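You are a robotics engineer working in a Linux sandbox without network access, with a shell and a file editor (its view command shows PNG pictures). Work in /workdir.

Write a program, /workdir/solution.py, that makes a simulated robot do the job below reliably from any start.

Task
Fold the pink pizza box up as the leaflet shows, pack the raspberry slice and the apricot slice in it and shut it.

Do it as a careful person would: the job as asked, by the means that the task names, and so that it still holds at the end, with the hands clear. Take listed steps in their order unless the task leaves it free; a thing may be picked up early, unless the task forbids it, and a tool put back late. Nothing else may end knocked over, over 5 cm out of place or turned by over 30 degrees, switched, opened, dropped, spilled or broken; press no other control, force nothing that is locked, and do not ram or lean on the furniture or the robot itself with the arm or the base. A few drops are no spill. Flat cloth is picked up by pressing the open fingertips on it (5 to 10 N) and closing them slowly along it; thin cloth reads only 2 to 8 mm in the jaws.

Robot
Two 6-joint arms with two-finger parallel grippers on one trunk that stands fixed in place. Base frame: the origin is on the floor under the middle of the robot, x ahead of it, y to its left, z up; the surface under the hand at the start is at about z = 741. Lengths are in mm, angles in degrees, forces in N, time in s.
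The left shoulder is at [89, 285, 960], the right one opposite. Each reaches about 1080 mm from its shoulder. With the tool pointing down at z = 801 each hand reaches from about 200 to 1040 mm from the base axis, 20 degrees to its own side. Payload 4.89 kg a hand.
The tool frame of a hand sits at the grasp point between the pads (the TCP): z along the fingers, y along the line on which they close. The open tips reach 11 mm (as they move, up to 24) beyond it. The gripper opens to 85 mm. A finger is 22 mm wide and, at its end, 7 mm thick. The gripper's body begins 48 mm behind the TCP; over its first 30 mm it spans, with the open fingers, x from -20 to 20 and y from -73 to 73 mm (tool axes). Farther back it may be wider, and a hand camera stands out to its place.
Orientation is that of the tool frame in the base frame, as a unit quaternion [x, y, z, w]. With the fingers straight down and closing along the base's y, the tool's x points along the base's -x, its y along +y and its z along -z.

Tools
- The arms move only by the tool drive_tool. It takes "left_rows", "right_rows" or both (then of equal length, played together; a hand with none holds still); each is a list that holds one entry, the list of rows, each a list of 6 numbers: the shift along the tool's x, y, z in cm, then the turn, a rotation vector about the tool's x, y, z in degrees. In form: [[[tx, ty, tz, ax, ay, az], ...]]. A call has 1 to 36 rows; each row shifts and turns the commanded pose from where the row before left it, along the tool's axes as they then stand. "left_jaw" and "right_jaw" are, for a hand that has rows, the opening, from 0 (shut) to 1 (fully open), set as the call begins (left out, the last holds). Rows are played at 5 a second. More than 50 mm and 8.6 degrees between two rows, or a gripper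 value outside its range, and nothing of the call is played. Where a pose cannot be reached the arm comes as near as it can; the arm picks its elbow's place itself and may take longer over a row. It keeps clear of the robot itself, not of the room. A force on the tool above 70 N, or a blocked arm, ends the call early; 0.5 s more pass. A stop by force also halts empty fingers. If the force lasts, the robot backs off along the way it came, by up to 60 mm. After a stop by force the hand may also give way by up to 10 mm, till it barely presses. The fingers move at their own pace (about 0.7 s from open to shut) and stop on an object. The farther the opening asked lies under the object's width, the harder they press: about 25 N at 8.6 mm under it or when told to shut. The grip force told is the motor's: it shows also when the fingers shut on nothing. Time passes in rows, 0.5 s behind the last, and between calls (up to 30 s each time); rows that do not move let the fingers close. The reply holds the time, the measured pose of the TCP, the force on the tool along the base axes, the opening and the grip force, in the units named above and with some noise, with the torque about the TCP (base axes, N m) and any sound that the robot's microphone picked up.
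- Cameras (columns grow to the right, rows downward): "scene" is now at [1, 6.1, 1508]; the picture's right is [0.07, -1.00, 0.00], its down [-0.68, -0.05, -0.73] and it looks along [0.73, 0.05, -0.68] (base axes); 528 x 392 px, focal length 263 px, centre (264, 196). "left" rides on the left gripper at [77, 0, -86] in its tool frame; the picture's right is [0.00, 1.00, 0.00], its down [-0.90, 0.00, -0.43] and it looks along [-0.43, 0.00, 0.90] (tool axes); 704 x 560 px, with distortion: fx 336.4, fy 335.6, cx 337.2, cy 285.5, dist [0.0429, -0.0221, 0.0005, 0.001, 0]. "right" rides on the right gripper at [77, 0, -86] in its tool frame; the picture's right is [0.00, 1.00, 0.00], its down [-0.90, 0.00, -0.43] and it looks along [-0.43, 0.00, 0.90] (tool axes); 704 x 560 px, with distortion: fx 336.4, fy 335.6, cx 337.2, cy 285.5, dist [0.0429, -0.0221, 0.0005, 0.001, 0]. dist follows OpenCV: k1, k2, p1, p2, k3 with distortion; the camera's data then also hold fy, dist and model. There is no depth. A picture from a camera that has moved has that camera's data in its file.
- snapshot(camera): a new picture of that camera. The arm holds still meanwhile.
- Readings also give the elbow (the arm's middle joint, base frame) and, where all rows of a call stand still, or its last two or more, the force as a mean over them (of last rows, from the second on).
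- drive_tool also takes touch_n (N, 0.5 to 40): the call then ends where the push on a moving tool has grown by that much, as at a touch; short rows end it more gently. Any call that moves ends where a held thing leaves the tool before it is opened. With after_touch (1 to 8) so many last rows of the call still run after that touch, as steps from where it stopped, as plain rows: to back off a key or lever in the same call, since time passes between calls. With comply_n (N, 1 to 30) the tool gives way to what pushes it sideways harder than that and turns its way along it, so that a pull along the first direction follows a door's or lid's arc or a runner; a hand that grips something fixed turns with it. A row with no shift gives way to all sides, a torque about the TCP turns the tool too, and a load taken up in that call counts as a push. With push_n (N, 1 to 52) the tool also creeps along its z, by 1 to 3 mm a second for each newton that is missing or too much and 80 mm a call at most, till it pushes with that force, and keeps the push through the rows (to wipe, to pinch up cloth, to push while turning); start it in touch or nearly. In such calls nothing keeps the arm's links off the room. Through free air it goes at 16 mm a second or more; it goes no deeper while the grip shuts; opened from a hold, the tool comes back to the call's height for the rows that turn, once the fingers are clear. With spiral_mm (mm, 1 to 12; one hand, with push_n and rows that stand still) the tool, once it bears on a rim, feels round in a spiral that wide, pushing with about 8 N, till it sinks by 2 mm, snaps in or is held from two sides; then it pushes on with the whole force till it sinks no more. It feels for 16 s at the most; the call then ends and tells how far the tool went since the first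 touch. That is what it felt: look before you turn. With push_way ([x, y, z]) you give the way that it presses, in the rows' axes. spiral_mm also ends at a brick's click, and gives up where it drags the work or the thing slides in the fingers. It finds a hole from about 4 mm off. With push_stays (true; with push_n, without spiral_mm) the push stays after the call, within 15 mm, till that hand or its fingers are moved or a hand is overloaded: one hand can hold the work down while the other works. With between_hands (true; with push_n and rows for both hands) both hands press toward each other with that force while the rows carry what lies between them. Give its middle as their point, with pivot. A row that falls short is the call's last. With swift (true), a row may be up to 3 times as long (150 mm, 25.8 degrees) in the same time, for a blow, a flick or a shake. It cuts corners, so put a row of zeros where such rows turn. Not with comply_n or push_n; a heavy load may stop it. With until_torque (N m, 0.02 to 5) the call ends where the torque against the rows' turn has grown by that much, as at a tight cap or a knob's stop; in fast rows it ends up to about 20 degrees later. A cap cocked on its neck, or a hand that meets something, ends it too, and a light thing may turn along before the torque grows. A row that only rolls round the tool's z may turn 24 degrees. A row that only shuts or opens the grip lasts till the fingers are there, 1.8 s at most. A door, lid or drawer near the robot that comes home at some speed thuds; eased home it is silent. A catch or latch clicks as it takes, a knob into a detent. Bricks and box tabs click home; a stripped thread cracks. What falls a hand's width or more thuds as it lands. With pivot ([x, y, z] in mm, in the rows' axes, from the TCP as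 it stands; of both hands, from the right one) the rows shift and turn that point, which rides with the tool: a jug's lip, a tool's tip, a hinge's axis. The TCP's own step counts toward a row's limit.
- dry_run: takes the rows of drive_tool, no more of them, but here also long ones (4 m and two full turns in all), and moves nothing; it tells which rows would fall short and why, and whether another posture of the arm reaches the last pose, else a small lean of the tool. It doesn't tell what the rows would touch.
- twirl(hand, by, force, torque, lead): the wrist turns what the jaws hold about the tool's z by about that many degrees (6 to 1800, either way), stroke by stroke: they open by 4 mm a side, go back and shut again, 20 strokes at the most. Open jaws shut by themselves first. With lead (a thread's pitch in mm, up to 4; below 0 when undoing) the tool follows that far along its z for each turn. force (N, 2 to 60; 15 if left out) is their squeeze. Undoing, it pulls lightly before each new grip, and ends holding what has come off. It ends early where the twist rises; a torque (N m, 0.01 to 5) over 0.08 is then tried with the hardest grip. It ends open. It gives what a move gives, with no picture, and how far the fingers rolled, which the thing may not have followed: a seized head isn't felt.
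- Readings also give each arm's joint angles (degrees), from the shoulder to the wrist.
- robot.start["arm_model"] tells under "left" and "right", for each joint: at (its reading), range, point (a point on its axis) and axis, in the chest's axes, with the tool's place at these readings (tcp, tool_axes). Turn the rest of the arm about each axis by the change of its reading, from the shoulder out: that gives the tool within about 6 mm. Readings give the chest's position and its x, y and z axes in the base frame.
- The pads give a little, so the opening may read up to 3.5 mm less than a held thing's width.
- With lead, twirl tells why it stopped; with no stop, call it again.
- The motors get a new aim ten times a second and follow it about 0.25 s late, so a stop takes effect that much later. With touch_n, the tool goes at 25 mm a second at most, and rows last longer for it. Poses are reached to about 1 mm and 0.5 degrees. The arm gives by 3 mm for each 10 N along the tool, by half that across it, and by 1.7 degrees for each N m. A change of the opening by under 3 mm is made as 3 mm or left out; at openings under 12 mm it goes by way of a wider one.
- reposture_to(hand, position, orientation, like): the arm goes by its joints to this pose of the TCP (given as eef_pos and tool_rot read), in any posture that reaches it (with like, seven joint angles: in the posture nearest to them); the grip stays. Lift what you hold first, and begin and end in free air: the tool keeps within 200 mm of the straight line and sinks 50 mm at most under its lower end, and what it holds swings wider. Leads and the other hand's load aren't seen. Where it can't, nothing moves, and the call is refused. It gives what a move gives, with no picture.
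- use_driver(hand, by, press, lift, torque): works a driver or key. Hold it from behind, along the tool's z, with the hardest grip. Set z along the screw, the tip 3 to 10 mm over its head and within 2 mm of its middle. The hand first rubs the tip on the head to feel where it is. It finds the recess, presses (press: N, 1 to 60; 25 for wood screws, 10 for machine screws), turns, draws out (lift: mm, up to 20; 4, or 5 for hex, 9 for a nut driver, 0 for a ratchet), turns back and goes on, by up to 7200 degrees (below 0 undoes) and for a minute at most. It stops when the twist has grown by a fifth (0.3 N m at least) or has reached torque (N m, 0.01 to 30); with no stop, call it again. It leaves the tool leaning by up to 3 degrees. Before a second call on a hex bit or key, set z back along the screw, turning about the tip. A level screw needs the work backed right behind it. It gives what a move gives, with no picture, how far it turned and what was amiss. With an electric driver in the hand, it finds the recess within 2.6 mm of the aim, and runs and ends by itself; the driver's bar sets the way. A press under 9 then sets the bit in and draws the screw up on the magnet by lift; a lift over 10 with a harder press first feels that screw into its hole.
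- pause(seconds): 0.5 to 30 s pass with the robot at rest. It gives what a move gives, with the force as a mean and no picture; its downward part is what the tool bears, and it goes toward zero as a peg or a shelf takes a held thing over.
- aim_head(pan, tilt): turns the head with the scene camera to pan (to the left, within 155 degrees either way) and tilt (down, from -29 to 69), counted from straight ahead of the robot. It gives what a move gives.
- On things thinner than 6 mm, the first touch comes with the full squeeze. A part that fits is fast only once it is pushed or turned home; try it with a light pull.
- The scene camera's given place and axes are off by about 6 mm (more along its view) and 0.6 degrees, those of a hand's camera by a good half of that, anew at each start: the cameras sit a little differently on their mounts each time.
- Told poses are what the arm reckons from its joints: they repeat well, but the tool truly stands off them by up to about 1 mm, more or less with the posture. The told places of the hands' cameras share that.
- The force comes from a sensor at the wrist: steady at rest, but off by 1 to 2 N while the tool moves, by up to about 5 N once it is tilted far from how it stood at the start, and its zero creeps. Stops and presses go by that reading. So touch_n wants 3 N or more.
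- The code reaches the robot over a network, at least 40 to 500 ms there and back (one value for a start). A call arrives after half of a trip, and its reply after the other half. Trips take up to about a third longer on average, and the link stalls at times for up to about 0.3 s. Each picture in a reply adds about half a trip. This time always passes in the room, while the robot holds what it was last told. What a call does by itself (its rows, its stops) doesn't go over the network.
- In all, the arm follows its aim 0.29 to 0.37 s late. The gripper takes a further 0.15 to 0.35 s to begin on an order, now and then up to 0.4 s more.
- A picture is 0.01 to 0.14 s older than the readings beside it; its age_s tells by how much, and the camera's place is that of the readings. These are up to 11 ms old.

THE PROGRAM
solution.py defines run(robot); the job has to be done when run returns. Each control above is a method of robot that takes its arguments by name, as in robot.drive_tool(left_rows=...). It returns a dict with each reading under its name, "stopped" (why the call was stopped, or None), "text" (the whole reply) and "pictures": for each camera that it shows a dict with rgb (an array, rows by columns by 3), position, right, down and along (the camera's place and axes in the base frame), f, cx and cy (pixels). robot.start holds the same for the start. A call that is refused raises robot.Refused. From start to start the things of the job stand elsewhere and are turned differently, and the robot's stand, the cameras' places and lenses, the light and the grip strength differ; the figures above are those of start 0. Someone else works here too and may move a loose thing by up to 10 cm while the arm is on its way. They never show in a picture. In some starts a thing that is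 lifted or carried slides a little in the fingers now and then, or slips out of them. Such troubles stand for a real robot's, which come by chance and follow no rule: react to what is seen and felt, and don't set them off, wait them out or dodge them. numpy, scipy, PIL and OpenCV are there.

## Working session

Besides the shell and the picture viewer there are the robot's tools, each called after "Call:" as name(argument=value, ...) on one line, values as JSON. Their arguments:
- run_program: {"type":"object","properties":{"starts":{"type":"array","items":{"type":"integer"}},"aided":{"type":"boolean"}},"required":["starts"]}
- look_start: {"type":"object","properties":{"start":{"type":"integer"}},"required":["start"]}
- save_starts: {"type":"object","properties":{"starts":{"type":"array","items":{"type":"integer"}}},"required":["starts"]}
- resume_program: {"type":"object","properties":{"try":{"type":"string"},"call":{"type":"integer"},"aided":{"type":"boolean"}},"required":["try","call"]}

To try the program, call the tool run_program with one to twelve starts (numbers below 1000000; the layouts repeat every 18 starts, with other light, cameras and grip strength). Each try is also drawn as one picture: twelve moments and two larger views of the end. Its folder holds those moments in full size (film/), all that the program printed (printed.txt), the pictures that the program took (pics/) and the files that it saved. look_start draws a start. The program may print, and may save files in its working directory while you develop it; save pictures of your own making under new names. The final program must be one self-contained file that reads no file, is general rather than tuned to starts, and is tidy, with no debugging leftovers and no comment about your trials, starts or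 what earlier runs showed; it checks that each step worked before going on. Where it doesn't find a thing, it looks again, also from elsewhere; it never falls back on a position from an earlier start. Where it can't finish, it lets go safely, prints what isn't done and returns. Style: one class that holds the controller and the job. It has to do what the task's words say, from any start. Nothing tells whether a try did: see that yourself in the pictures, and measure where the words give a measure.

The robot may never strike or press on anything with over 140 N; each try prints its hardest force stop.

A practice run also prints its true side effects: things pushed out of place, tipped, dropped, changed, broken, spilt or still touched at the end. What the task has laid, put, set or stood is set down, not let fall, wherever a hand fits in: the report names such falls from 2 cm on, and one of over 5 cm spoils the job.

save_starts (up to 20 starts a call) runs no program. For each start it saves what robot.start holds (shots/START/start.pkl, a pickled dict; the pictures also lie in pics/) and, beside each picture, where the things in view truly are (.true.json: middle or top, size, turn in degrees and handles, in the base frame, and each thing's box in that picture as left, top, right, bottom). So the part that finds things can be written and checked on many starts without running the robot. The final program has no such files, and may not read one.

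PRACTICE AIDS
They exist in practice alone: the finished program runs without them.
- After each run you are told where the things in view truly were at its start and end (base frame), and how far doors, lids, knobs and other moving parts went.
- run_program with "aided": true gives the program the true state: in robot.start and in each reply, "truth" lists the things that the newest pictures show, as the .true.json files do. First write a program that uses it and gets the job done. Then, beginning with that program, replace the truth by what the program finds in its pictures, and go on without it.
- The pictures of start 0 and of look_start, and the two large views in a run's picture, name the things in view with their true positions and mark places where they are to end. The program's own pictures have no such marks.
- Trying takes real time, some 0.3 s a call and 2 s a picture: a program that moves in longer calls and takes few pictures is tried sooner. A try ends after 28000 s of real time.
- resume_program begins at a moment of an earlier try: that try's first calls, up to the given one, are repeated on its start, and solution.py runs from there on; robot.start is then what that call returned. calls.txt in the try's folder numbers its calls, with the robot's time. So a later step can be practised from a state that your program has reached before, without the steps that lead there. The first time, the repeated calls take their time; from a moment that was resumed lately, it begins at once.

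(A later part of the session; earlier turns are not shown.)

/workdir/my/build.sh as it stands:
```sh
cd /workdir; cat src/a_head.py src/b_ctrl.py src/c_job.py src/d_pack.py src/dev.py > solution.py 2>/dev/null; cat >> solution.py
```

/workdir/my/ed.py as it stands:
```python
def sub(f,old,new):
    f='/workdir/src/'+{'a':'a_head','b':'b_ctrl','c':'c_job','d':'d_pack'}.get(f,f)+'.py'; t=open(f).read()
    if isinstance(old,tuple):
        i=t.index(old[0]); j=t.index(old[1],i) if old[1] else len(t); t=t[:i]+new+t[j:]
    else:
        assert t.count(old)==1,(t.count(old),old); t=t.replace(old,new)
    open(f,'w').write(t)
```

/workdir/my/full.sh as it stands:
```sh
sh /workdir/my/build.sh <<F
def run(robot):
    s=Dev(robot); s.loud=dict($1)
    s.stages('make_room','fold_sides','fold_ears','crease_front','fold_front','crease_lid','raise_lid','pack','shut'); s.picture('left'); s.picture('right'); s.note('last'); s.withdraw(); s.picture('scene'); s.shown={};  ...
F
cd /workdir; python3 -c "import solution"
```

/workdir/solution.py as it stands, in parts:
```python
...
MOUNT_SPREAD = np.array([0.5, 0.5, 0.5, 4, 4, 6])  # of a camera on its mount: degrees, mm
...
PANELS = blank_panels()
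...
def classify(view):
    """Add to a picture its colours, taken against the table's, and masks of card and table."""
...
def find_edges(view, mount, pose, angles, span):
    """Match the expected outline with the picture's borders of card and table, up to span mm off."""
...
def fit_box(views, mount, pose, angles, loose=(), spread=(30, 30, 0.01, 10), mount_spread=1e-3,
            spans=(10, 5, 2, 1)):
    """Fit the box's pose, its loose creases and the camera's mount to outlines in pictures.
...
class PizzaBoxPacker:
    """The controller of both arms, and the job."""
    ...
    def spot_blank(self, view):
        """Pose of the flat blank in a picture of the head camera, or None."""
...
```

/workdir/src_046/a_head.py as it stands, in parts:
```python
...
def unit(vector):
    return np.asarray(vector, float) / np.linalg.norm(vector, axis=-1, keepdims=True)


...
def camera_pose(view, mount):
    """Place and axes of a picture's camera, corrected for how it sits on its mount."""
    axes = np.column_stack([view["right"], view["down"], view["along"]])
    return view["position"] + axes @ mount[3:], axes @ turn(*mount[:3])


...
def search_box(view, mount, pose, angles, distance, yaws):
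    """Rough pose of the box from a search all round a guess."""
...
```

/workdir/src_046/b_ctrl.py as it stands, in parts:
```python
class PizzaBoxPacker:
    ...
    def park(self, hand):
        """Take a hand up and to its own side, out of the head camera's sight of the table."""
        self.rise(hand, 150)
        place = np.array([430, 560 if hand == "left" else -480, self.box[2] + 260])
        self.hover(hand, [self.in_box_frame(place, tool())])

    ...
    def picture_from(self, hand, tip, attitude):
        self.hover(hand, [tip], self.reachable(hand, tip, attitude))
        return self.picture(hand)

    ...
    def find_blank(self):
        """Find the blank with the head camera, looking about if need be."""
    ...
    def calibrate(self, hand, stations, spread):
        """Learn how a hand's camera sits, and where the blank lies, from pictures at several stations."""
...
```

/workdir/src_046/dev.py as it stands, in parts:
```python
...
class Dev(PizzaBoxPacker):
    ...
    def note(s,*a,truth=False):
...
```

Call:
run_program(starts=[116,117,118,119,120,121,122,123,124,125])

```text
start 116: the program ran to its end; ended at 771 s after 351 calls; force stops 0; side effects: none; picture: runs/046_start116/film.png
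truly, at the start (base frame, mm): pink pizza box middle [793.0, 204.0, 733.0], turned 16.0 degrees; raspberry slice middle [714.0, -50.0, 752.0], turned -134.0 degrees; pink pizza box inside top [792.0, 206.0, 734.0], turned 16.0 degrees; apricot slice middle [801.0, -128.0, 752.0], turned 6.0 degrees; pastry board middle [799.0, -83.0, 737.0], turned -87.0 degrees; pink pizza box left back ear middle [672.0, 262.0, 733.0], turned to 0.0 degrees (shut 90.0, open 0.0); pink pizza box left lid wing middle [658.0, 348.0, 733.0], turned to 0.0 degrees (shut 90.0, open 0.0); pink pizza box left side middle [695.0, 177.0, 733.0], turned to 0.0 degrees (shut 90.0, open 0.0); pink pizza box back wall middle [769.0, 290.0, 733.0], turned to -0.0 degrees (shut 90.0, open 0.0); pink pizza box lid middle [747.0, 370.0, 733.0], turned to 0.0 degrees (shut 90.0, open 0.0); pink pizza box lid flap middle [726.0, 446.0, 733.0], turned to 0.0 degrees (shut 90.0, open 0.0); pink pizza box left front ear middle [720.0, 90.0, 733.0], turned to -0.0 degrees (shut 90.0, open 0.0); pink pizza box right lid wing middle [834.0, 397.0, 733.0], turned to 0.0 degrees (shut 90.0, open 0.0); pink pizza box inner wall middle [829.0, 75.0, 733.0], turned to 0.0 degrees (shut 90.0, open 0.0); pink pizza box right back ear middle [866.0, 316.0, 733.0], turned to 0.0 degrees (shut 90.0, open 0.0); pink pizza box front wall middle [817.0, 119.0, 733.0], turned to -0.0 degrees (shut 90.0, open 0.0)
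truly, at the end (base frame, mm): pink pizza box middle [729.0, 216.0, 733.0], turned 6.0 degrees; pink pizza box left back ear middle [662.0, 275.0, 752.0], turned to 89.2 degrees (shut 90.0, open 0.0)
truly, parts that move: pink pizza box left back ear turns from 90 (shut) to 0 (open) degrees: 0 at the start, -78.9 to 149.2 on the way, 89.2 at the end; pink pizza box left lid wing turns from 90 (shut) to 0 (open) degrees: 0 at the start, 0 to 165.3 on the way, 89.9 at the end; pink pizza box left side turns from 90 (shut) to 0 (open) degrees: 0 at the start, 0 to 160.9 on the way, 88.9 at the end; pink pizza box back wall turns from 90 (shut) to 0 (open) degrees: -0 at the start, -0.3 to 90.7 on the way, 86.7 at the end; pink pizza box lid turns from 90 (shut) to 0 (open) degrees: 0 at the start, -1.6 to 93 on the way, 93 at the end; pink pizza box lid flap turns from 90 (shut) to 0 (open) degrees: 0 at the start, 0 to 103.6 on the way, 86.1 at the end; pink pizza box left front ear turns from 90 (shut) to 0 (open) degrees: -0 at the start, -78.9 to 169 on the way, 89.5 at the end; pink pizza box right lid wing turns from 90 (shut) to 0 (open) degrees: 0 at the start, 0 to 164.3 on the way, 91.2 at the end

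start 117: the program ran to its end; ended at 203 s after 89 calls; force stops 0; side effects: none; picture: runs/046_start117/film.png
truly, at the start (base frame, mm): pink pizza box middle [898.0, 26.0, 731.0], turned 22.0 degrees; raspberry slice middle [897.0, -191.0, 750.0], turned 75.0 degrees; pink pizza box inside top [898.0, 28.0, 733.0], turned 22.0 degrees; apricot slice middle [932.0, -313.0, 750.0], turned -5.0 degrees; pastry board middle [938.0, -269.0, 736.0], turned -98.0 degrees; pink pizza box left front ear middle [839.0, -95.0, 731.0], turned to -0.0 degrees (shut 90.0, open 0.0); pink pizza box left lid wing middle [748.0, 154.0, 731.0], turned to 0.0 degrees (shut 90.0, open 0.0); pink pizza box left back ear middle [772.0, 70.0, 731.0], turned to 0.0 degrees (shut 90.0, open 0.0); pink pizza box left side middle [805.0, -12.0, 731.0], turned to 0.0 degrees (shut 90.0, open 0.0); pink pizza box inner wall middle [949.0, -98.0, 731.0], turned to 0.0 degrees (shut 90.0, open 0.0); pink pizza box wall top middle [940.0, -77.0, 731.0], turned to 0.0 degrees (shut 90.0, open 0.0); pink pizza box front wall middle [932.0, -56.0, 731.0], turned to -0.0 degrees (shut 90.0, open 0.0); pink pizza box lid flap middle [804.0, 259.0, 731.0], turned to 0.0 degrees (shut 90.0, open 0.0); pink pizza box lid middle [834.0, 186.0, 731.0], turned to 0.0 degrees (shut 90.0, open 0.0); pink pizza box back wall middle [865.0, 108.0, 731.0], turned to -0.0 degrees (shut 90.0, open 0.0)
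truly, at the end (base frame, mm): pink pizza box middle [839.0, 135.0, 731.0], turned 3.0 degrees; raspberry slice middle [897.0, -191.0, 750.0], turned 75.0 degrees; pink pizza box inside top [839.0, 137.0, 733.0], turned 3.0 degrees; apricot slice middle [932.0, -313.0, 750.0], turned -5.0 degrees
truly, parts that move: pink pizza box left front ear turns from 90 (shut) to 0 (open) degrees: -0 at the start, -78.2 to 0.1 on the way, -42.1 at the end; pink pizza box left lid wing turns from 90 (shut) to 0 (open) degrees: 0 at the start, 0 to 0 on the way, 0 at the end; pink pizza box left back ear turns from 90 (shut) to 0 (open) degrees: 0 at the start, -78.2 to 0 on the way, -42.1 at the end; pink pizza box left side turns from 90 (shut) to 0 (open) degrees: 0 at the start, 0 to 160.5 on the way, 92.8 at the end; pink pizza box inner wall turns from 90 (shut) to 0 (open) degrees: 0 at the start, 0 to 0 on the way, -0 at the end; pink pizza box wall top turns from 90 (shut) to 0 (open) degrees: 0 at the start, 0 to 0 on the way, -0 at the end; pink pizza box front wall turns from 90 (shut) to 0 (open) degrees: -0 at the start, -0 to 0.1 on the way, 0.1 at the end; pink pizza box lid flap turns from 90 (shut) to 0 (open) degrees: 0 at the start, 0 to 0 on the way, -0 at the end
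Stopped: the left arm was held up (out of reach). Not done: raising the sides, turning the ears in, raising the front wall, locking the front wall, creasing the lid's wings and flap, raising the back wall, packing the slices, shutting the lid.

start 118: the program ran to its end; ended at 779 s after 355 calls; force stops 0; side effects: none; picture: runs/046_start118/film.png
truly, at the start (base frame, mm): pink pizza box middle [793.0, 178.0, 732.0], turned -5.0 degrees; raspberry slice middle [731.0, -42.0, 748.0], turned -64.0 degrees; pink pizza box inside top [793.0, 180.0, 734.0], turned -5.0 degrees; apricot slice middle [824.0, -151.0, 751.0], turned -1.0 degrees; pink pizza box left lid wing middle [717.0, 360.0, 732.0], turned to 0.0 degrees (shut 90.0, open 0.0); pink pizza box left back ear middle [700.0, 274.0, 732.0], turned to 0.0 degrees (shut 90.0, open 0.0); pink pizza box left side middle [692.0, 186.0, 732.0], turned to 0.0 degrees (shut 90.0, open 0.0); pink pizza box lid middle [808.0, 350.0, 732.0], turned to 0.0 degrees (shut 90.0, open 0.0); pastry board middle [827.0, -106.0, 737.0], turned -94.0 degrees; pink pizza box back wall middle [801.0, 266.0, 732.0], turned to -0.0 degrees (shut 90.0, open 0.0); pink pizza box lid flap middle [814.0, 428.0, 732.0], turned to 0.0 degrees (shut 90.0, open 0.0); pink pizza box left front ear middle [685.0, 97.0, 732.0], turned to -0.0 degrees (shut 90.0, open 0.0); pink pizza box inner wall middle [782.0, 44.0, 732.0], turned to 0.0 degrees (shut 90.0, open 0.0); pink pizza box wall top middle [784.0, 67.0, 732.0], turned to 0.0 degrees (shut 90.0, open 0.0); pink pizza box front wall middle [786.0, 89.0, 732.0], turned to -0.0 degrees (shut 90.0, open 0.0); pink pizza box right lid wing middle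 [899.0, 344.0, 732.0], turned to 0.0 degrees (shut 90.0, open 0.0)
truly, at the end (base frame, mm): pink pizza box middle [737.0, 216.0, 732.0], turned -6.0 degrees; pink pizza box left back ear middle [685.0, 288.0, 752.0], turned to 89.2 degrees (shut 90.0, open 0.0)
truly, parts that move: pink pizza box left lid wing turns from 90 (shut) to 0 (open) degrees: 0 at the start, 0 to 161.5 on the way, 88.9 at the end; pink pizza box left back ear turns from 90 (shut) to 0 (open) degrees: 0 at the start, -78.9 to 149.9 on the way, 89.2 at the end; pink pizza box left side turns from 90 (shut) to 0 (open) degrees: 0 at the start, 0 to 160.8 on the way, 88.9 at the end; pink pizza box lid turns from 90 (shut) to 0 (open) degrees: 0 at the start, -1.5 to 93 on the way, 93 at the end; pink pizza box back wall turns from 90 (shut) to 0 (open) degrees: -0 at the start, -0.4 to 90.7 on the way, 86.7 at the end; pink pizza box lid flap turns from 90 (shut) to 0 (open) degrees: 0 at the start, 0 to 105 on the way, 86.1 at the end; pink pizza box left front ear turns from 90 (shut) to 0 (open) degrees: -0 at the start, -78.9 to 169.2 on the way, 89.5 at the end; pink pizza box inner wall turns from 90 (shut) to 0 (open) degrees: 0 at the start, 0 to 109.3 on the way, 92.8 at the end

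start 119: the program ran to its end; ended at 743 s after 354 calls; force stops 0; side effects: none; picture: runs/046_start119/film.png
truly, at the start (base frame, mm): pink pizza box middle [849.0, 92.0, 743.0], turned 21.0 degrees; raspberry slice middle [778.0, -136.0, 762.0], turned -155.0 degrees; pink pizza box inside top [848.0, 93.0, 744.0], turned 21.0 degrees; apricot slice middle [866.0, -227.0, 762.0], turned 9.0 degrees; pink pizza box left lid wing middle [702.0, 223.0, 743.0], turned to 0.0 degrees (shut 90.0, open 0.0); pink pizza box lid flap middle [760.0, 327.0, 743.0], turned to 0.0 degrees (shut 90.0, open 0.0); pink pizza box lid middle [788.0, 253.0, 743.0], turned to 0.0 degrees (shut 90.0, open 0.0); pink pizza box left back ear middle [723.0, 138.0, 743.0], turned to 0.0 degrees (shut 90.0, open 0.0); pink pizza box back wall middle [817.0, 175.0, 743.0], turned to -0.0 degrees (shut 90.0, open 0.0); pink pizza box right lid wing middle [873.0, 287.0, 743.0], turned to 0.0 degrees (shut 90.0, open 0.0); pink pizza box left side middle [754.0, 56.0, 743.0], turned to 0.0 degrees (shut 90.0, open 0.0); pink pizza box right back ear middle [912.0, 209.0, 743.0], turned to 0.0 degrees (shut 90.0, open 0.0); pastry board middle [861.0, -182.0, 747.0], turned -84.0 degrees
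truly, at the end (base frame, mm): pink pizza box middle [780.0, 129.0, 743.0], turned 4.0 degrees
truly, parts that move: pink pizza box left lid wing turns from 90 (shut) to 0 (open) degrees: 0 at the start, 0 to 163.6 on the way, 89.7 at the end; pink pizza box lid flap turns from 90 (shut) to 0 (open) degrees: 0 at the start, 0 to 104.7 on the way, 86.2 at the end; pink pizza box lid turns from 90 (shut) to 0 (open) degrees: 0 at the start, -1.5 to 92.9 on the way, 92.9 at the end; pink pizza box left back ear turns from 90 (shut) to 0 (open) degrees: 0 at the start, -78.9 to 147.6 on the way, 89.3 at the end; pink pizza box back wall turns from 90 (shut) to 0 (open) degrees: -0 at the start, -0.4 to 90.7 on the way, 86.7 at the end; pink pizza box right lid wing turns from 90 (shut) to 0 (open) degrees: 0 at the start, 0 to 163.6 on the way, 90.5 at the end; pink pizza box left side turns from 90 (shut) to 0 (open) degrees: 0 at the start, 0 to 160.8 on the way, 88.9 at the end; pink pizza box right back ear turns from 90 (shut) to 0 (open) degrees: 0 at the start, -77.5 to 151.9 on the way, 89.3 at the end

start 120: the program ran to its end; ended at 790 s after 361 calls; force stops 0; side effects: none; picture: runs/046_start120/film.png
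truly, at the start (base frame, mm): pink pizza box middle [803.0, 208.0, 741.0], turned 11.0 degrees; raspberry slice middle [852.0, 20.0, 760.0], turned 144.0 degrees; pink pizza box inside top [803.0, 209.0, 742.0], turned 11.0 degrees; apricot slice middle [868.0, -116.0, 760.0], turned 14.0 degrees; pink pizza box left lid wing middle [680.0, 361.0, 741.0], turned to 0.0 degrees (shut 90.0, open 0.0); pink pizza box left back ear middle [687.0, 274.0, 741.0], turned to 0.0 degrees (shut 90.0, open 0.0); pink pizza box left side middle [704.0, 188.0, 741.0], turned to 0.0 degrees (shut 90.0, open 0.0); pink pizza box lid middle [770.0, 377.0, 741.0], turned to 0.0 degrees (shut 90.0, open 0.0); pink pizza box lid flap middle [754.0, 454.0, 741.0], turned to 0.0 degrees (shut 90.0, open 0.0); pink pizza box back wall middle [786.0, 295.0, 741.0], turned to -0.0 degrees (shut 90.0, open 0.0); pink pizza box left front ear middle [722.0, 100.0, 741.0], turned to -0.0 degrees (shut 90.0, open 0.0); pink pizza box right lid wing middle [859.0, 397.0, 741.0], turned to 0.0 degrees (shut 90.0, open 0.0); pink pizza box right back ear middle [885.0, 314.0, 741.0], turned to 0.0 degrees (shut 90.0, open 0.0); pink pizza box front wall middle [821.0, 121.0, 741.0], turned to -0.0 degrees (shut 90.0, open 0.0); pastry board middle [859.0, -72.0, 745.0], turned -79.0 degrees; pink pizza box wall top middle [825.0, 98.0, 741.0], turned to 0.0 degrees (shut 90.0, open 0.0)
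truly, at the end (base frame, mm): pink pizza box middle [720.0, 234.0, 741.0], turned 5.0 degrees; pink pizza box left back ear middle [655.0, 295.0, 761.0], turned to 89.2 degrees (shut 90.0, open 0.0)
truly, parts that move: pink pizza box left lid wing turns from 90 (shut) to 0 (open) degrees: 0 at the start, 0 to 163.7 on the way, 86.9 at the end; pink pizza box left back ear turns from 90 (shut) to 0 (open) degrees: 0 at the start, -78.9 to 149.8 on the way, 89.2 at the end; pink pizza box left side turns from 90 (shut) to 0 (open) degrees: 0 at the start, 0 to 160.9 on the way, 88.9 at the end; pink pizza box lid turns from 90 (shut) to 0 (open) degrees: 0 at the start, -1.5 to 93 on the way, 93 at the end; pink pizza box lid flap turns from 90 (shut) to 0 (open) degrees: 0 at the start, 0 to 102.9 on the way, 86.2 at the end; pink pizza box back wall turns from 90 (shut) to 0 (open) degrees: -0 at the start, -0.3 to 90.7 on the way, 86.7 at the end; pink pizza box left front ear turns from 90 (shut) to 0 (open) degrees: -0 at the start, -78.9 to 167.6 on the way, 89.5 at the end; pink pizza box right lid wing turns from 90 (shut) to 0 (open) degrees: 0 at the start, 0 to 164.6 on the way, 90.9 at the end

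start 121: the program ran to its end; ended at 702 s after 345 calls; force stops 0; side effects: none; picture: runs/046_start121/film.png
truly, at the start (base frame, mm): pink pizza box middle [796.0, 209.0, 738.0], turned 8.0 degrees; raspberry slice middle [833.0, 4.0, 757.0], turned -2.0 degrees; pink pizza box inside top [796.0, 210.0, 739.0], turned 8.0 degrees; apricot slice middle [903.0, -135.0, 757.0], turned 0.0 degrees; pink pizza box left back ear middle [684.0, 283.0, 738.0], turned to 0.0 degrees (shut 90.0, open 0.0); pink pizza box left lid wing middle [682.0, 370.0, 738.0], turned to 0.0 degrees (shut 90.0, open 0.0); pastry board middle [905.0, -90.0, 742.0], turned -93.0 degrees; pink pizza box left side middle [696.0, 195.0, 738.0], turned to 0.0 degrees (shut 90.0, open 0.0); pink pizza box left front ear middle [708.0, 106.0, 738.0], turned to -0.0 degrees (shut 90.0, open 0.0); pink pizza box inner wall middle [813.0, 76.0, 738.0], turned to 0.0 degrees (shut 90.0, open 0.0); pink pizza box lid middle [773.0, 379.0, 738.0], turned to 0.0 degrees (shut 90.0, open 0.0); pink pizza box back wall middle [784.0, 297.0, 738.0], turned to -0.0 degrees (shut 90.0, open 0.0); pink pizza box wall top middle [810.0, 98.0, 738.0], turned to 0.0 degrees (shut 90.0, open 0.0); pink pizza box lid flap middle [763.0, 458.0, 738.0], turned to 0.0 degrees (shut 90.0, open 0.0)
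truly, at the end (base frame, mm): pink pizza box middle [752.0, 201.0, 738.0], turned 3.0 degrees
truly, parts that move: pink pizza box left back ear turns from 90 (shut) to 0 (open) degrees: 0 at the start, -78.8 to 149.5 on the way, 89.2 at the end; pink pizza box left lid wing turns from 90 (shut) to 0 (open) degrees: 0 at the start, 0 to 160.9 on the way, 88.3 at the end; pink pizza box left side turns from 90 (shut) to 0 (open) degrees: 0 at the start, 0 to 160.7 on the way, 88.9 at the end; pink pizza box left front ear turns from 90 (shut) to 0 (open) degrees: -0 at the start, -78.8 to 168.7 on the way, 89.5 at the end; pink pizza box inner wall turns from 90 (shut) to 0 (open) degrees: 0 at the start, 0 to 109.6 on the way, 90.3 at the end; pink pizza box lid turns from 90 (shut) to 0 (open) degrees: 0 at the start, -1.5 to 93.1 on the way, 93.1 at the end; pink pizza box back wall turns from 90 (shut) to 0 (open) degrees: -0 at the start, -0.3 to 90.7 on the way, 86.7 at the end; pink pizza box wall top turns from 90 (shut) to 0 (open) degrees: 0 at the start, 0 to 98.4 on the way, 88.6 at the end

start 122: the program ran to its end; ended at 851 s after 365 calls; force stops 0; side effects: none; picture: runs/046_start122/film.png
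truly, at the start (base frame, mm): pink pizza box middle [808.0, 7.0, 751.0], turned -7.0 degrees; raspberry slice middle [708.0, -200.0, 770.0], turned 22.0 degrees; pink pizza box inside top [808.0, 9.0, 753.0], turned -7.0 degrees; apricot slice middle [748.0, -323.0, 770.0], turned -10.0 degrees; pink pizza box left back ear middle [719.0, 106.0, 751.0], turned to 0.0 degrees (shut 90.0, open 0.0); pink pizza box left lid wing middle [738.0, 191.0, 751.0], turned to 0.0 degrees (shut 90.0, open 0.0); pink pizza box left side middle [708.0, 19.0, 751.0], turned to 0.0 degrees (shut 90.0, open 0.0); pastry board middle [758.0, -280.0, 756.0], turned -103.0 degrees; pink pizza box back wall middle [819.0, 95.0, 751.0], turned to -0.0 degrees (shut 90.0, open 0.0); pink pizza box lid middle [829.0, 178.0, 751.0], turned to 0.0 degrees (shut 90.0, open 0.0); pink pizza box left front ear middle [697.0, -70.0, 751.0], turned to -0.0 degrees (shut 90.0, open 0.0); pink pizza box lid flap middle [838.0, 256.0, 751.0], turned to 0.0 degrees (shut 90.0, open 0.0); pink pizza box front wall middle [798.0, -81.0, 751.0], turned to -0.0 degrees (shut 90.0, open 0.0); pink pizza box right lid wing middle [920.0, 170.0, 751.0], turned to 0.0 degrees (shut 90.0, open 0.0); pink pizza box wall top middle [795.0, -104.0, 751.0], turned to 0.0 degrees (shut 90.0, open 0.0); pink pizza box right back ear middle [919.0, 82.0, 751.0], turned to 0.0 degrees (shut 90.0, open 0.0)
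truly, at the end (base frame, mm): pink pizza box middle [777.0, 131.0, 751.0], turned -9.0 degrees
truly, parts that move: pink pizza box left back ear turns from 90 (shut) to 0 (open) degrees: 0 at the start, -78.2 to 148.1 on the way, 89.3 at the end; pink pizza box left lid wing turns from 90 (shut) to 0 (open) degrees: 0 at the start, 0 to 158 on the way, 87.8 at the end; pink pizza box left side turns from 90 (shut) to 0 (open) degrees: 0 at the start, 0 to 160.6 on the way, 88.9 at the end; pink pizza box back wall turns from 90 (shut) to 0 (open) degrees: -0 at the start, -0.3 to 90.7 on the way, 86.7 at the end; pink pizza box lid turns from 90 (shut) to 0 (open) degrees: 0 at the start, -1.5 to 92.9 on the way, 92.9 at the end; pink pizza box left front ear turns from 90 (shut) to 0 (open) degrees: -0 at the start, -78.2 to 168.3 on the way, 89.5 at the end; pink pizza box lid flap turns from 90 (shut) to 0 (open) degrees: 0 at the start, 0 to 104.3 on the way, 86.2 at the end; pink pizza box front wall turns from 90 (shut) to 0 (open) degrees: -0 at the start, -0 to 90.7 on the way, 89.2 at the end

start 123: the program ran to its end; ended at 914 s after 381 calls; force stops 0; side effects: none; picture: runs/046_start123/film.png
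truly, at the start (base frame, mm): pink pizza box middle [821.0, 192.0, 733.0], turned -6.0 degrees; raspberry slice middle [761.0, 6.0, 752.0], turned 115.0 degrees; pink pizza box inside top [822.0, 193.0, 734.0], turned -6.0 degrees; apricot slice middle [790.0, -137.0, 752.0], turned -3.0 degrees; pink pizza box left back ear middle [730.0, 289.0, 733.0], turned to 0.0 degrees (shut 90.0, open 0.0); pink pizza box left lid wing middle [747.0, 375.0, 733.0], turned to 0.0 degrees (shut 90.0, open 0.0); pink pizza box left side middle [721.0, 202.0, 733.0], turned to 0.0 degrees (shut 90.0, open 0.0); pastry board middle [794.0, -92.0, 737.0], turned -96.0 degrees; pink pizza box back wall middle [830.0, 280.0, 733.0], turned to -0.0 degrees (shut 90.0, open 0.0); pink pizza box lid middle [838.0, 363.0, 733.0], turned to 0.0 degrees (shut 90.0, open 0.0); pink pizza box left front ear middle [712.0, 112.0, 733.0], turned to -0.0 degrees (shut 90.0, open 0.0); pink pizza box lid flap middle [846.0, 442.0, 733.0], turned to 0.0 degrees (shut 90.0, open 0.0); pink pizza box front wall middle [813.0, 103.0, 733.0], turned to -0.0 degrees (shut 90.0, open 0.0); pink pizza box inner wall middle [808.0, 58.0, 733.0], turned to 0.0 degrees (shut 90.0, open 0.0); pink pizza box wall top middle [811.0, 81.0, 733.0], turned to 0.0 degrees (shut 90.0, open 0.0); pink pizza box right lid wing middle [929.0, 357.0, 733.0], turned to 0.0 degrees (shut 90.0, open 0.0)
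truly, at the end (base frame, mm): pink pizza box middle [700.0, 224.0, 733.0], turned -15.0 degrees; pink pizza box left back ear middle [659.0, 303.0, 753.0], turned to 89.3 degrees (shut 90.0, open 0.0); pink pizza box left lid wing middle [627.0, 248.0, 758.0], turned to 89.8 degrees (shut 90.0, open 0.0); pink pizza box left side middle [621.0, 245.0, 753.0], turned to 88.9 degrees (shut 90.0, open 0.0)
truly, parts that move: pink pizza box left back ear turns from 90 (shut) to 0 (open) degrees: 0 at the start, -78.1 to 149.6 on the way, 89.3 at the end; pink pizza box left lid wing turns from 90 (shut) to 0 (open) degrees: 0 at the start, 0 to 161.5 on the way, 89.8 at the end; pink pizza box left side turns from 90 (shut) to 0 (open) degrees: 0 at the start, 0 to 160.5 on the way, 88.9 at the end; pink pizza box back wall turns from 90 (shut) to 0 (open) degrees: -0 at the start, -0.3 to 90.7 on the way, 86.7 at the end; pink pizza box lid turns from 90 (shut) to 0 (open) degrees: 0 at the start, -1.6 to 92.8 on the way, 92.8 at the end; pink pizza box left front ear turns from 90 (shut) to 0 (open) degrees: -0 at the start, -78.1 to 168.8 on the way, 89.5 at the end; pink pizza box lid flap turns from 90 (shut) to 0 (open) degrees: 0 at the start, 0 to 101.7 on the way, 86.1 at the end; pink pizza box front wall turns from 90 (shut) to 0 (open) degrees: -0 at the start, -0.1 to 90.7 on the way, 89.3 at the end

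start 124: the program ran to its end; ended at 815 s after 379 calls; force stops 0; side effects: none; picture: runs/046_start124/film.png
truly, at the start (base frame, mm): pink pizza box middle [755.0, 424.0, 732.0], turned 6.0 degrees; raspberry slice middle [829.0, 229.0, 751.0], turned -64.0 degrees; pink pizza box inside top [755.0, 426.0, 734.0], turned 6.0 degrees; apricot slice middle [791.0, 96.0, 751.0], turned 9.0 degrees; pink pizza box left back ear middle [645.0, 501.0, 732.0], turned to 0.0 degrees (shut 90.0, open 0.0); pink pizza box left side middle [654.0, 413.0, 732.0], turned to 0.0 degrees (shut 90.0, open 0.0); pink pizza box left lid wing middle [645.0, 588.0, 732.0], turned to 0.0 degrees (shut 90.0, open 0.0); pink pizza box left front ear middle [664.0, 324.0, 732.0], turned to -0.0 degrees (shut 90.0, open 0.0); pink pizza box back wall middle [746.0, 513.0, 732.0], turned to -0.0 degrees (shut 90.0, open 0.0); pink pizza box lid middle [737.0, 596.0, 732.0], turned to 0.0 degrees (shut 90.0, open 0.0); pink pizza box front wall middle [765.0, 336.0, 732.0], turned to -0.0 degrees (shut 90.0, open 0.0); pink pizza box wall top middle [767.0, 313.0, 732.0], turned to 0.0 degrees (shut 90.0, open 0.0); pink pizza box lid flap middle [728.0, 674.0, 732.0], turned to 0.0 degrees (shut 90.0, open 0.0); pink pizza box inner wall middle [769.0, 291.0, 732.0], turned to 0.0 degrees (shut 90.0, open 0.0); pastry board middle [786.0, 141.0, 737.0], turned -84.0 degrees; pink pizza box right back ear middle [846.0, 523.0, 732.0], turned to 0.0 degrees (shut 90.0, open 0.0)
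truly, at the end (base frame, mm): pink pizza box middle [631.0, 337.0, 732.0], turned 6.0 degrees; pink pizza box left back ear middle [564.0, 396.0, 752.0], turned to 89.3 degrees (shut 90.0, open 0.0); pink pizza box back wall middle [623.0, 407.0, 752.0], turned to 86.7 degrees (shut 90.0, open 0.0); pink pizza box left lid wing middle [554.0, 333.0, 758.0], turned to 89.4 degrees (shut 90.0, open 0.0); pink pizza box left side middle [549.0, 328.0, 752.0], turned to 88.9 degrees (shut 90.0, open 0.0); pink pizza box lid middle [630.0, 344.0, 772.0], turned to 92.8 degrees (shut 90.0, open 0.0); pink pizza box wall top middle [638.0, 271.0, 772.0], turned to 82.3 degrees (shut 90.0, open 0.0); pink pizza box right lid wing middle [707.0, 350.0, 758.0], turned to 90.1 degrees (shut 90.0, open 0.0); pink pizza box inner wall middle [638.0, 275.0, 753.0], turned to 96.6 degrees (shut 90.0, open 0.0); pink pizza box right side middle [712.0, 346.0, 752.0], turned to 88.9 degrees (shut 90.0, open 0.0); pink pizza box front wall middle [638.0, 268.0, 752.0], turned to 89.3 degrees (shut 90.0, open 0.0)
truly, parts that move: pink pizza box left back ear turns from 90 (shut) to 0 (open) degrees: 0 at the start, -78.9 to 148.2 on the way, 89.3 at the end; pink pizza box left side turns from 90 (shut) to 0 (open) degrees: 0 at the start, 0 to 161.1 on the way, 88.9 at the end; pink pizza box left lid wing turns from 90 (shut) to 0 (open) degrees: 0 at the start, 0 to 162.9 on the way, 89.4 at the end; pink pizza box left front ear turns from 90 (shut) to 0 (open) degrees: -0 at the start, -78.9 to 169.3 on the way, 89.5 at the end; pink pizza box back wall turns from 90 (shut) to 0 (open) degrees: -0 at the start, -0.3 to 90.7 on the way, 86.7 at the end; pink pizza box lid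 turns from 90 (shut) to 0 (open) degrees: 0 at the start, -1.5 to 92.8 on the way, 92.8 at the end; pink pizza box front wall turns from 90 (shut) to 0 (open) degrees: -0 at the start, -0.1 to 90.7 on the way, 89.3 at the end; pink pizza box wall top turns from 90 (shut) to 0 (open) degrees: 0 at the start, 0 to 98.6 on the way, 82.3 at the end

start 125: the program ran to its end; ended at 85 s after 47 calls; force stops 0; side effects: none; picture: runs/046_start125/film.png
truly, at the start (base frame, mm): pink pizza box middle [752.0, 263.0, 738.0], turned 19.0 degrees; raspberry slice middle [828.0, -128.0, 754.0], turned -173.0 degrees; pink pizza box inside top [751.0, 265.0, 740.0], turned 19.0 degrees; apricot slice middle [823.0, -62.0, 757.0], turned 18.0 degrees; pink pizza box back wall middle [722.0, 347.0, 738.0], turned to -0.0 degrees (shut 90.0, open 0.0); pink pizza box lid middle [694.0, 425.0, 738.0], turned to 0.0 degrees (shut 90.0, open 0.0); pink pizza box right back ear middle [817.0, 380.0, 738.0], turned to 0.0 degrees (shut 90.0, open 0.0); pink pizza box left back ear middle [627.0, 312.0, 738.0], turned to 0.0 degrees (shut 90.0, open 0.0); pink pizza box right lid wing middle [779.0, 458.0, 738.0], turned to 0.0 degrees (shut 90.0, open 0.0); pink pizza box left lid wing middle [607.0, 397.0, 738.0], turned to 0.0 degrees (shut 90.0, open 0.0); pink pizza box right side middle [847.0, 297.0, 738.0], turned to 0.0 degrees (shut 90.0, open 0.0); pink pizza box left side middle [656.0, 229.0, 738.0], turned to 0.0 degrees (shut 90.0, open 0.0); pink pizza box lid flap middle [668.0, 500.0, 738.0], turned to 0.0 degrees (shut 90.0, open 0.0); pink pizza box front wall middle [781.0, 179.0, 738.0], turned to -0.0 degrees (shut 90.0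, open 0.0); pink pizza box wall top middle [789.0, 158.0, 738.0], turned to 0.0 degrees (shut 90.0, open 0.0); pink pizza box right front ear middle [877.0, 212.0, 738.0], turned to -0.0 degrees (shut 90.0, open 0.0)
truly, at the end (base frame, mm): pink pizza box middle [752.0, 263.0, 738.0], turned 19.0 degrees; raspberry slice middle [828.0, -128.0, 754.0], turned -173.0 degrees; pink pizza box inside top [751.0, 265.0, 740.0], turned 19.0 degrees; apricot slice middle [823.0, -62.0, 757.0], turned 18.0 degrees; pink pizza box left lid wing middle [607.0, 397.0, 738.0], turned to 0.0 degrees (shut 90.0, open 0.0); pink pizza box lid flap middle [668.0, 500.0, 738.0], turned to 0.0 degrees (shut 90.0, open 0.0); pink pizza box lid middle [694.0, 425.0, 738.0], turned to 0.0 degrees (shut 90.0, open 0.0); pink pizza box left back ear middle [627.0, 312.0, 738.0], turned to 0.0 degrees (shut 90.0, open 0.0)
truly, parts that move: pink pizza box back wall turns from 90 (shut) to 0 (open) degrees: -0 at the start, -0 to -0 on the way, -0 at the end; pink pizza box lid turns from 90 (shut) to 0 (open) degrees: 0 at the start, 0 to 0 on the way, 0 at the end; pink pizza box right back ear turns from 90 (shut) to 0 (open) degrees: 0 at the start, 0 to 0 on the way, 0 at the end; pink pizza box left back ear turns from 90 (shut) to 0 (open) degrees: 0 at the start, 0 to 0 on the way, 0 at the end; pink pizza box right lid wing turns from 90 (shut) to 0 (open) degrees: 0 at the start, 0 to 0 on the way, 0 at the end; pink pizza box left lid wing turns from 90 (shut) to 0 (open) degrees: 0 at the start, 0 to 0 on the way, 0 at the end; pink pizza box right side turns from 90 (shut) to 0 (open) degrees: 0 at the start, 0 to 0 on the way, 0 at the end; pink pizza box left side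 turns from 90 (shut) to 0 (open) degrees: 0 at the start, 0 to 0 on the way, 0 at the end
Stopped: the flat box could not be measured. Not done: laying the flat box ready, raising the sides, turning the ears in, raising the front wall, locking the front wall, creasing the lid's wings and flap, raising the back wall, packing the slices, shutting the lid.
```

```bash
cd /workdir; ls runs/046_start125/pics | head -16; ls runs/046_start117/pics | head -16; sed -n 1,25p my/v.py; python3 - <<'E'
import cv2,glob,numpy as np
a=sorted(glob.glob('runs/046_start125/pics/*.png')); b=sorted(glob.glob('runs/046_start117/pics/*scene.png'))
L=[x for x in a if 'left' in x]; S=[x for x in a if 'scene' in x]
ims=[cv2.resize(cv2.imread(f),(600,460)) for f in (S[2],L[1],L[4],b[-1])]
cv2.imwrite('/tmp/s.png',np.vstack([np.hstack(ims[:2]),np.hstack(ims[2:])]))
E
```

```text
000_left.json
000_left.png
000_right.json
000_right.png
000_scene.json
000_scene.png
006_scene.json
006_scene.png
008_left.json
008_left.png
011_left.json
011_left.png
013_left.json
013_left.png
016_left.json
016_left.png
000_left.json
000_left.png
000_right.json
000_right.png
000_scene.json
000_scene.png
006_scene.json
006_scene.png
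008_left.json
008_left.png
011_left.json
011_left.png
014_left.json
014_left.png
016_left.json
016_left.png
import json,numpy as np,cv2,sys,glob,os
from PIL import Image
from scipy.spatial.transform import Rotation as Rot
def load(path):
    c=json.load(open(path[:-4]+'.json')); c['rgb']=np.array(Image.open(path).convert('RGB')); return c
def project(c,P):
    P=np.asarray(P,float); d=P-np.array(c['position']); z=d@np.array(c['along']); x=d@np.array(c['right'])/z; y=d@np.array(c['down'])/z
    if 'dist' in c:
        k1,k2,p1,p2,k3=c['dist']; r=np.minimum(x*x+y*y,2.5); k=1+k1*r+k2*r*r+k3*r**3
        x,y=x*k+2*p1*x*y+p2*(r+2*x*x), y*k+p1*(r+2*y*y)+2*p2*x*y
    return np.stack([c['f']*x+c['cx'],c.get('fy',c['f'])*y+c['cy']],-1)
def ortho(c,o,yaw,xr,yr,res=3):
    R=Rot.from_euler('z',yaw,degrees=True).as_matrix()
    X,Y=np.meshgrid(np.arange(xr[0],xr[1],1/res),np.arange(yr[0],yr[1],1/res),indexing='ij')
    P=np.stack([X,Y,0*X],-1)@R.T+o; uv=project(c,P).astype(np.float32)
    return cv2.remap(c['rgb'],uv[...,0],uv[...,1],cv2.INTER_CUBIC)
def sheet(paths,out,cols=3,w=528):
    ims=[Image.open(p).convert('RGB') for p in paths]; h=int(w*0.8)
    W=Image.new('RGB',(w*cols,h*((len(ims)+cols-1)//cols)))
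    from PIL import ImageDraw
    for i,m in enumerate(ims):
        m=m.resize((w,int(w*m.height/m.width)),Image.LANCZOS); ImageDraw.Draw(m).text((3,3),os.path.basename(paths[i]),fill=(255,255,0)); W.paste(m,(w*(i%cols),h*(i//cols)))
    W.save(out)
```

View /tmp/s.png

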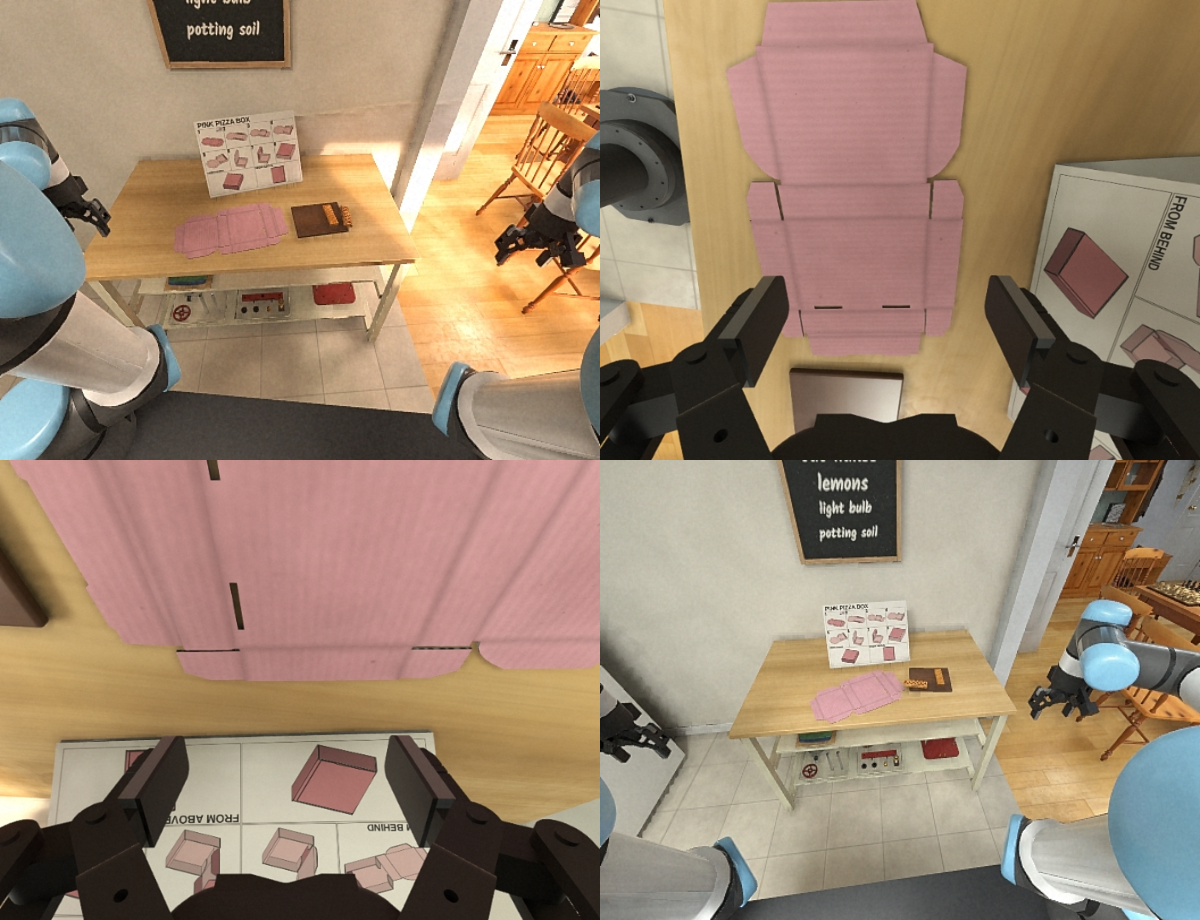

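```bash
cd /workdir/my; cat > ld.py <<'E'
import sys,json,glob,os
sys.path.insert(0,'/workdir')
from solution import *
from PIL import Image
def load(f):
    c={k:(np.array(v) if isinstance(v,list) else v) for k,v in json.load(open(f[:-4]+'.json')).items()}; c['rgb']=np.array(Image.open(f).convert('RGB')); return c
def masks(v):
    im=np.ascontiguousarray(v['rgb'][...,::-1]).astype(float)*.5; im[v['pink']]+=(127,0,127); im[v['wood']]+=(0,127,0); return cv2.resize(im.clip(0,255).astype(np.uint8),(500,390))
E
python3 - <<'E'
from ld import *
A=sorted(glob.glob('/workdir/runs/046_start125/pics/*.png'))[3:]; print([os.path.basename(a)[:-4] for a in A])
V=[classify(load(a)) for a in A[:7]]; an=dict.fromkeys(PANELS,0.)
p=PizzaBoxPacker.__new__(PizzaBoxPacker); p.box=np.array([0,0,741.,0]); p.mount={'scene':np.zeros(6)}; p.angles=an
b=p.spot_blank(V[0]); print(b)
m,b2,_,s=fit_box(V[1:6],np.zeros(6),b,an,(),(30,30,10,10),MOUNT_SPREAD,(20,10,5,2,1)); print(m.round(1),b2.round(1),s)
print([(len(e[0]),int(c)) for e,c in(find_edges(v,m,b2,an,1) for v in V[1:6])])
I=[masks(v) for v in V[:6]]; cv2.imwrite('/tmp/s.png',np.vstack([np.hstack(I[:3]),np.hstack(I[3:])]))
E
```

```text
['006_scene', '008_left', '011_left', '013_left', '016_left', '018_left', '022_scene', '024_left', '027_left', '029_left', '032_left', '034_left', '038_scene', '040_left', '043_left', '045_left', '048_left', '050_left']
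[792.84730117 279.55856485 741.00053859  18.89883571]
[ 0.2 -0.   0.1 -0.2  2.8 -2.3] [784.5 274.3 735.7  18.2] 0.1262509622786759
[(30, 299), (50, 365), (29, 302), (22, 118), (21, 194)]
```

View /tmp/s.png

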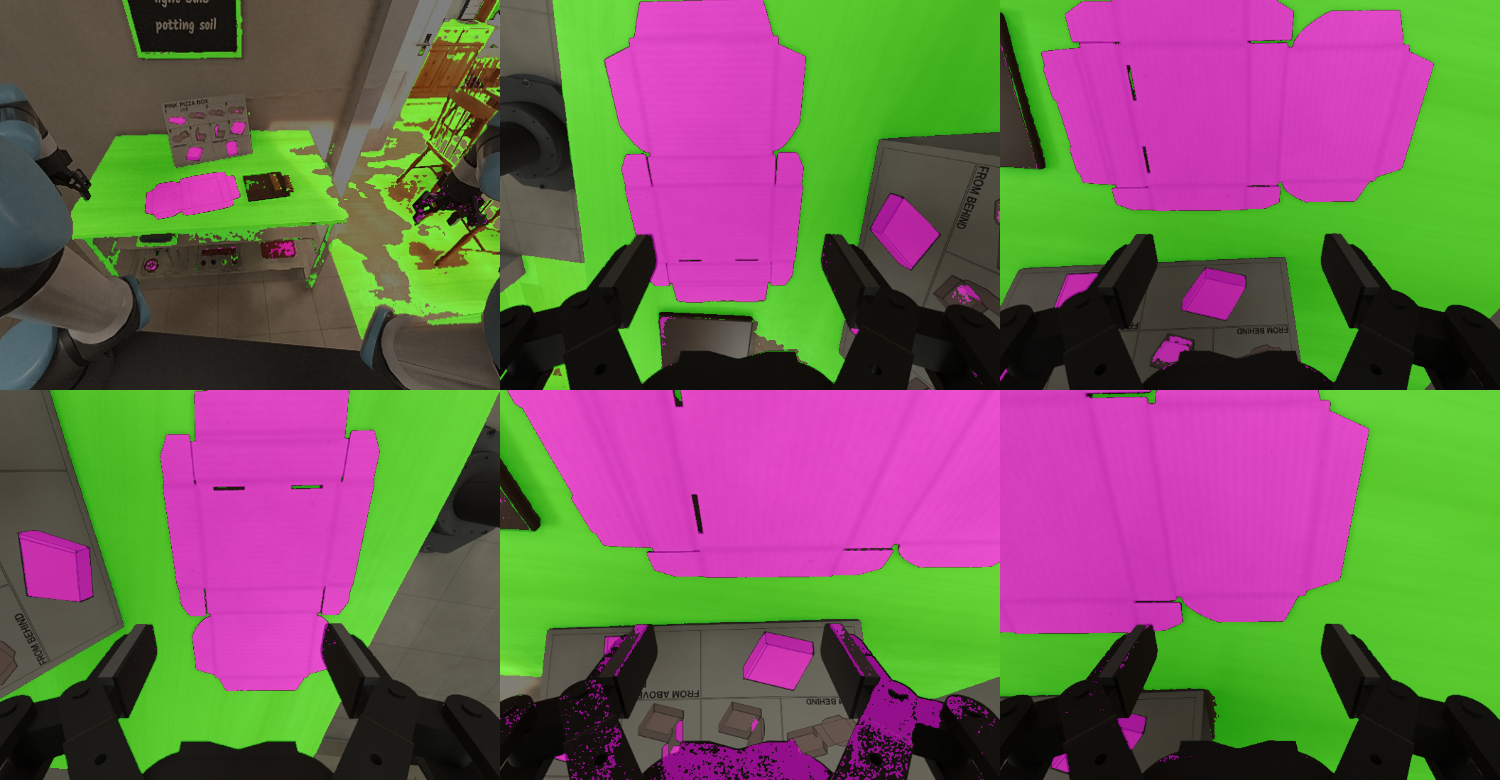

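```bash
cd /workdir/my; python3 - <<'E'
from ed import sub
sub('b','''        mount, pose, _, share = fit_box(views, np.zeros(6), self.box, self.angles, (), spread,
                                        MOUNT_SPREAD, (20, 10, 5, 2, 1))''','''        mount, pose, _, share = fit_box(views, np.zeros(6), self.box, self.angles, (), spread,
                                        MOUNT_SPREAD, (25, 15, 10, 5, 2, 1))''')
sub('c',('            self.find_blank()','        raise RuntimeError("the flat box could not be measured")'),'''            view = self.find_blank()
            seeming = self.box
            self.box = search_box(self.picture_from("left", *stations[0]), self.mount["left"], self.box,
                                  self.angles, 112, range(-8, 9, 2))
            found = self.calibrate("left", stations, (30, 30, 10, 10))
            self.park("left")
            if found:
                place, axes = camera_pose(view, np.zeros(6))
                squint = np.degrees(np.cross(*unit([seeming[:3] - place, self.box[:3] - place]) @ axes))
                mount, _, _, share = fit_box([view], [*squint, 0, 0, 0], self.box, self.angles, (), [0.1] * 4,
                                             2 * MOUNT_SPREAD, (20, 10, 5))
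                self.note("scene", share, mount)
                if share > 0.7:
                    self.mount["scene"] = mount
                    return view
''')
E
cd ..; sh my/full.sh ""
```

```text
(no output)
```

Call:
save_starts(starts=[1000,1001,1002,1003,1004,1005,1006,1007,1008,1009,1010,1011,1012,1013,1014,1015,1016,1017,1018,1019])

```text
shots/1000: start.pkl, pics/000_scene.true.json, pics/000_right.true.json, pics/000_left.true.json
shots/1001: start.pkl, pics/000_scene.true.json, pics/000_right.true.json, pics/000_left.true.json
shots/1002: start.pkl, pics/000_scene.true.json, pics/000_right.true.json, pics/000_left.true.json
shots/1003: start.pkl, pics/000_scene.true.json, pics/000_right.true.json, pics/000_left.true.json
shots/1004: start.pkl, pics/000_scene.true.json, pics/000_right.true.json, pics/000_left.true.json
shots/1005: start.pkl, pics/000_scene.true.json, pics/000_right.true.json, pics/000_left.true.json
shots/1006: start.pkl, pics/000_scene.true.json, pics/000_right.true.json, pics/000_left.true.json
shots/1007: start.pkl, pics/000_scene.true.json, pics/000_right.true.json, pics/000_left.true.json
shots/1008: start.pkl, pics/000_scene.true.json, pics/000_right.true.json, pics/000_left.true.json
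shots/1009: start.pkl, pics/000_scene.true.json, pics/000_right.true.json, pics/000_left.true.json
shots/1010: start.pkl, pics/000_scene.true.json, pics/000_right.true.json, pics/000_left.true.json
shots/1011: start.pkl, pics/000_scene.true.json, pics/000_right.true.json, pics/000_left.true.json
shots/1012: start.pkl, pics/000_scene.true.json, pics/000_right.true.json, pics/000_left.true.json
shots/1013: start.pkl, pics/000_scene.true.json, pics/000_right.true.json, pics/000_left.true.json
shots/1014: start.pkl, pics/000_scene.true.json, pics/000_right.true.json, pics/000_left.true.json
shots/1015: start.pkl, pics/000_scene.true.json, pics/000_right.true.json, pics/000_left.true.json
shots/1016: start.pkl, pics/000_scene.true.json, pics/000_right.true.json, pics/000_left.true.json
shots/1017: start.pkl, pics/000_scene.true.json, pics/000_right.true.json, pics/000_left.true.json
shots/1018: start.pkl, pics/000_scene.true.json, pics/000_right.true.json, pics/000_left.true.json
shots/1019: start.pkl, pics/000_scene.true.json, pics/000_right.true.json, pics/000_left.true.json
```

Call:
save_starts(starts=[1020,1021,1022,1023,1024,1025,1026,1027,1028,1029,1030,1031,1032,1033,1034,1035,1036,1037,117,125])

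```text
shots/1020: start.pkl, pics/000_scene.true.json, pics/000_right.true.json, pics/000_left.true.json
shots/1021: start.pkl, pics/000_scene.true.json, pics/000_right.true.json, pics/000_left.true.json
shots/1022: start.pkl, pics/000_scene.true.json, pics/000_right.true.json, pics/000_left.true.json
shots/1023: start.pkl, pics/000_scene.true.json, pics/000_right.true.json, pics/000_left.true.json
shots/1024: start.pkl, pics/000_scene.true.json, pics/000_right.true.json, pics/000_left.true.json
shots/1025: start.pkl, pics/000_scene.true.json, pics/000_right.true.json, pics/000_left.true.json
shots/1026: start.pkl, pics/000_scene.true.json, pics/000_right.true.json, pics/000_left.true.json
shots/1027: start.pkl, pics/000_scene.true.json, pics/000_right.true.json, pics/000_left.true.json
shots/1028: start.pkl, pics/000_scene.true.json, pics/000_right.true.json, pics/000_left.true.json
shots/1029: start.pkl, pics/000_scene.true.json, pics/000_right.true.json, pics/000_left.true.json
shots/1030: start.pkl, pics/000_scene.true.json, pics/000_right.true.json, pics/000_left.true.json
shots/1031: start.pkl, pics/000_scene.true.json, pics/000_right.true.json, pics/000_left.true.json
shots/1032: start.pkl, pics/000_scene.true.json, pics/000_right.true.json, pics/000_left.true.json
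shots/1033: start.pkl, pics/000_scene.true.json, pics/000_right.true.json, pics/000_left.true.json
shots/1034: start.pkl, pics/000_scene.true.json, pics/000_right.true.json, pics/000_left.true.json
shots/1035: start.pkl, pics/000_scene.true.json, pics/000_right.true.json, pics/000_left.true.json
shots/1036: start.pkl, pics/000_scene.true.json, pics/000_right.true.json, pics/000_left.true.json
shots/1037: start.pkl, pics/000_scene.true.json, pics/000_right.true.json, pics/000_left.true.json
shots/117: start.pkl, pics/000_scene.true.json, pics/000_right.true.json, pics/000_left.true.json
shots/125: start.pkl, pics/000_scene.true.json, pics/000_right.true.json, pics/000_left.true.json
```

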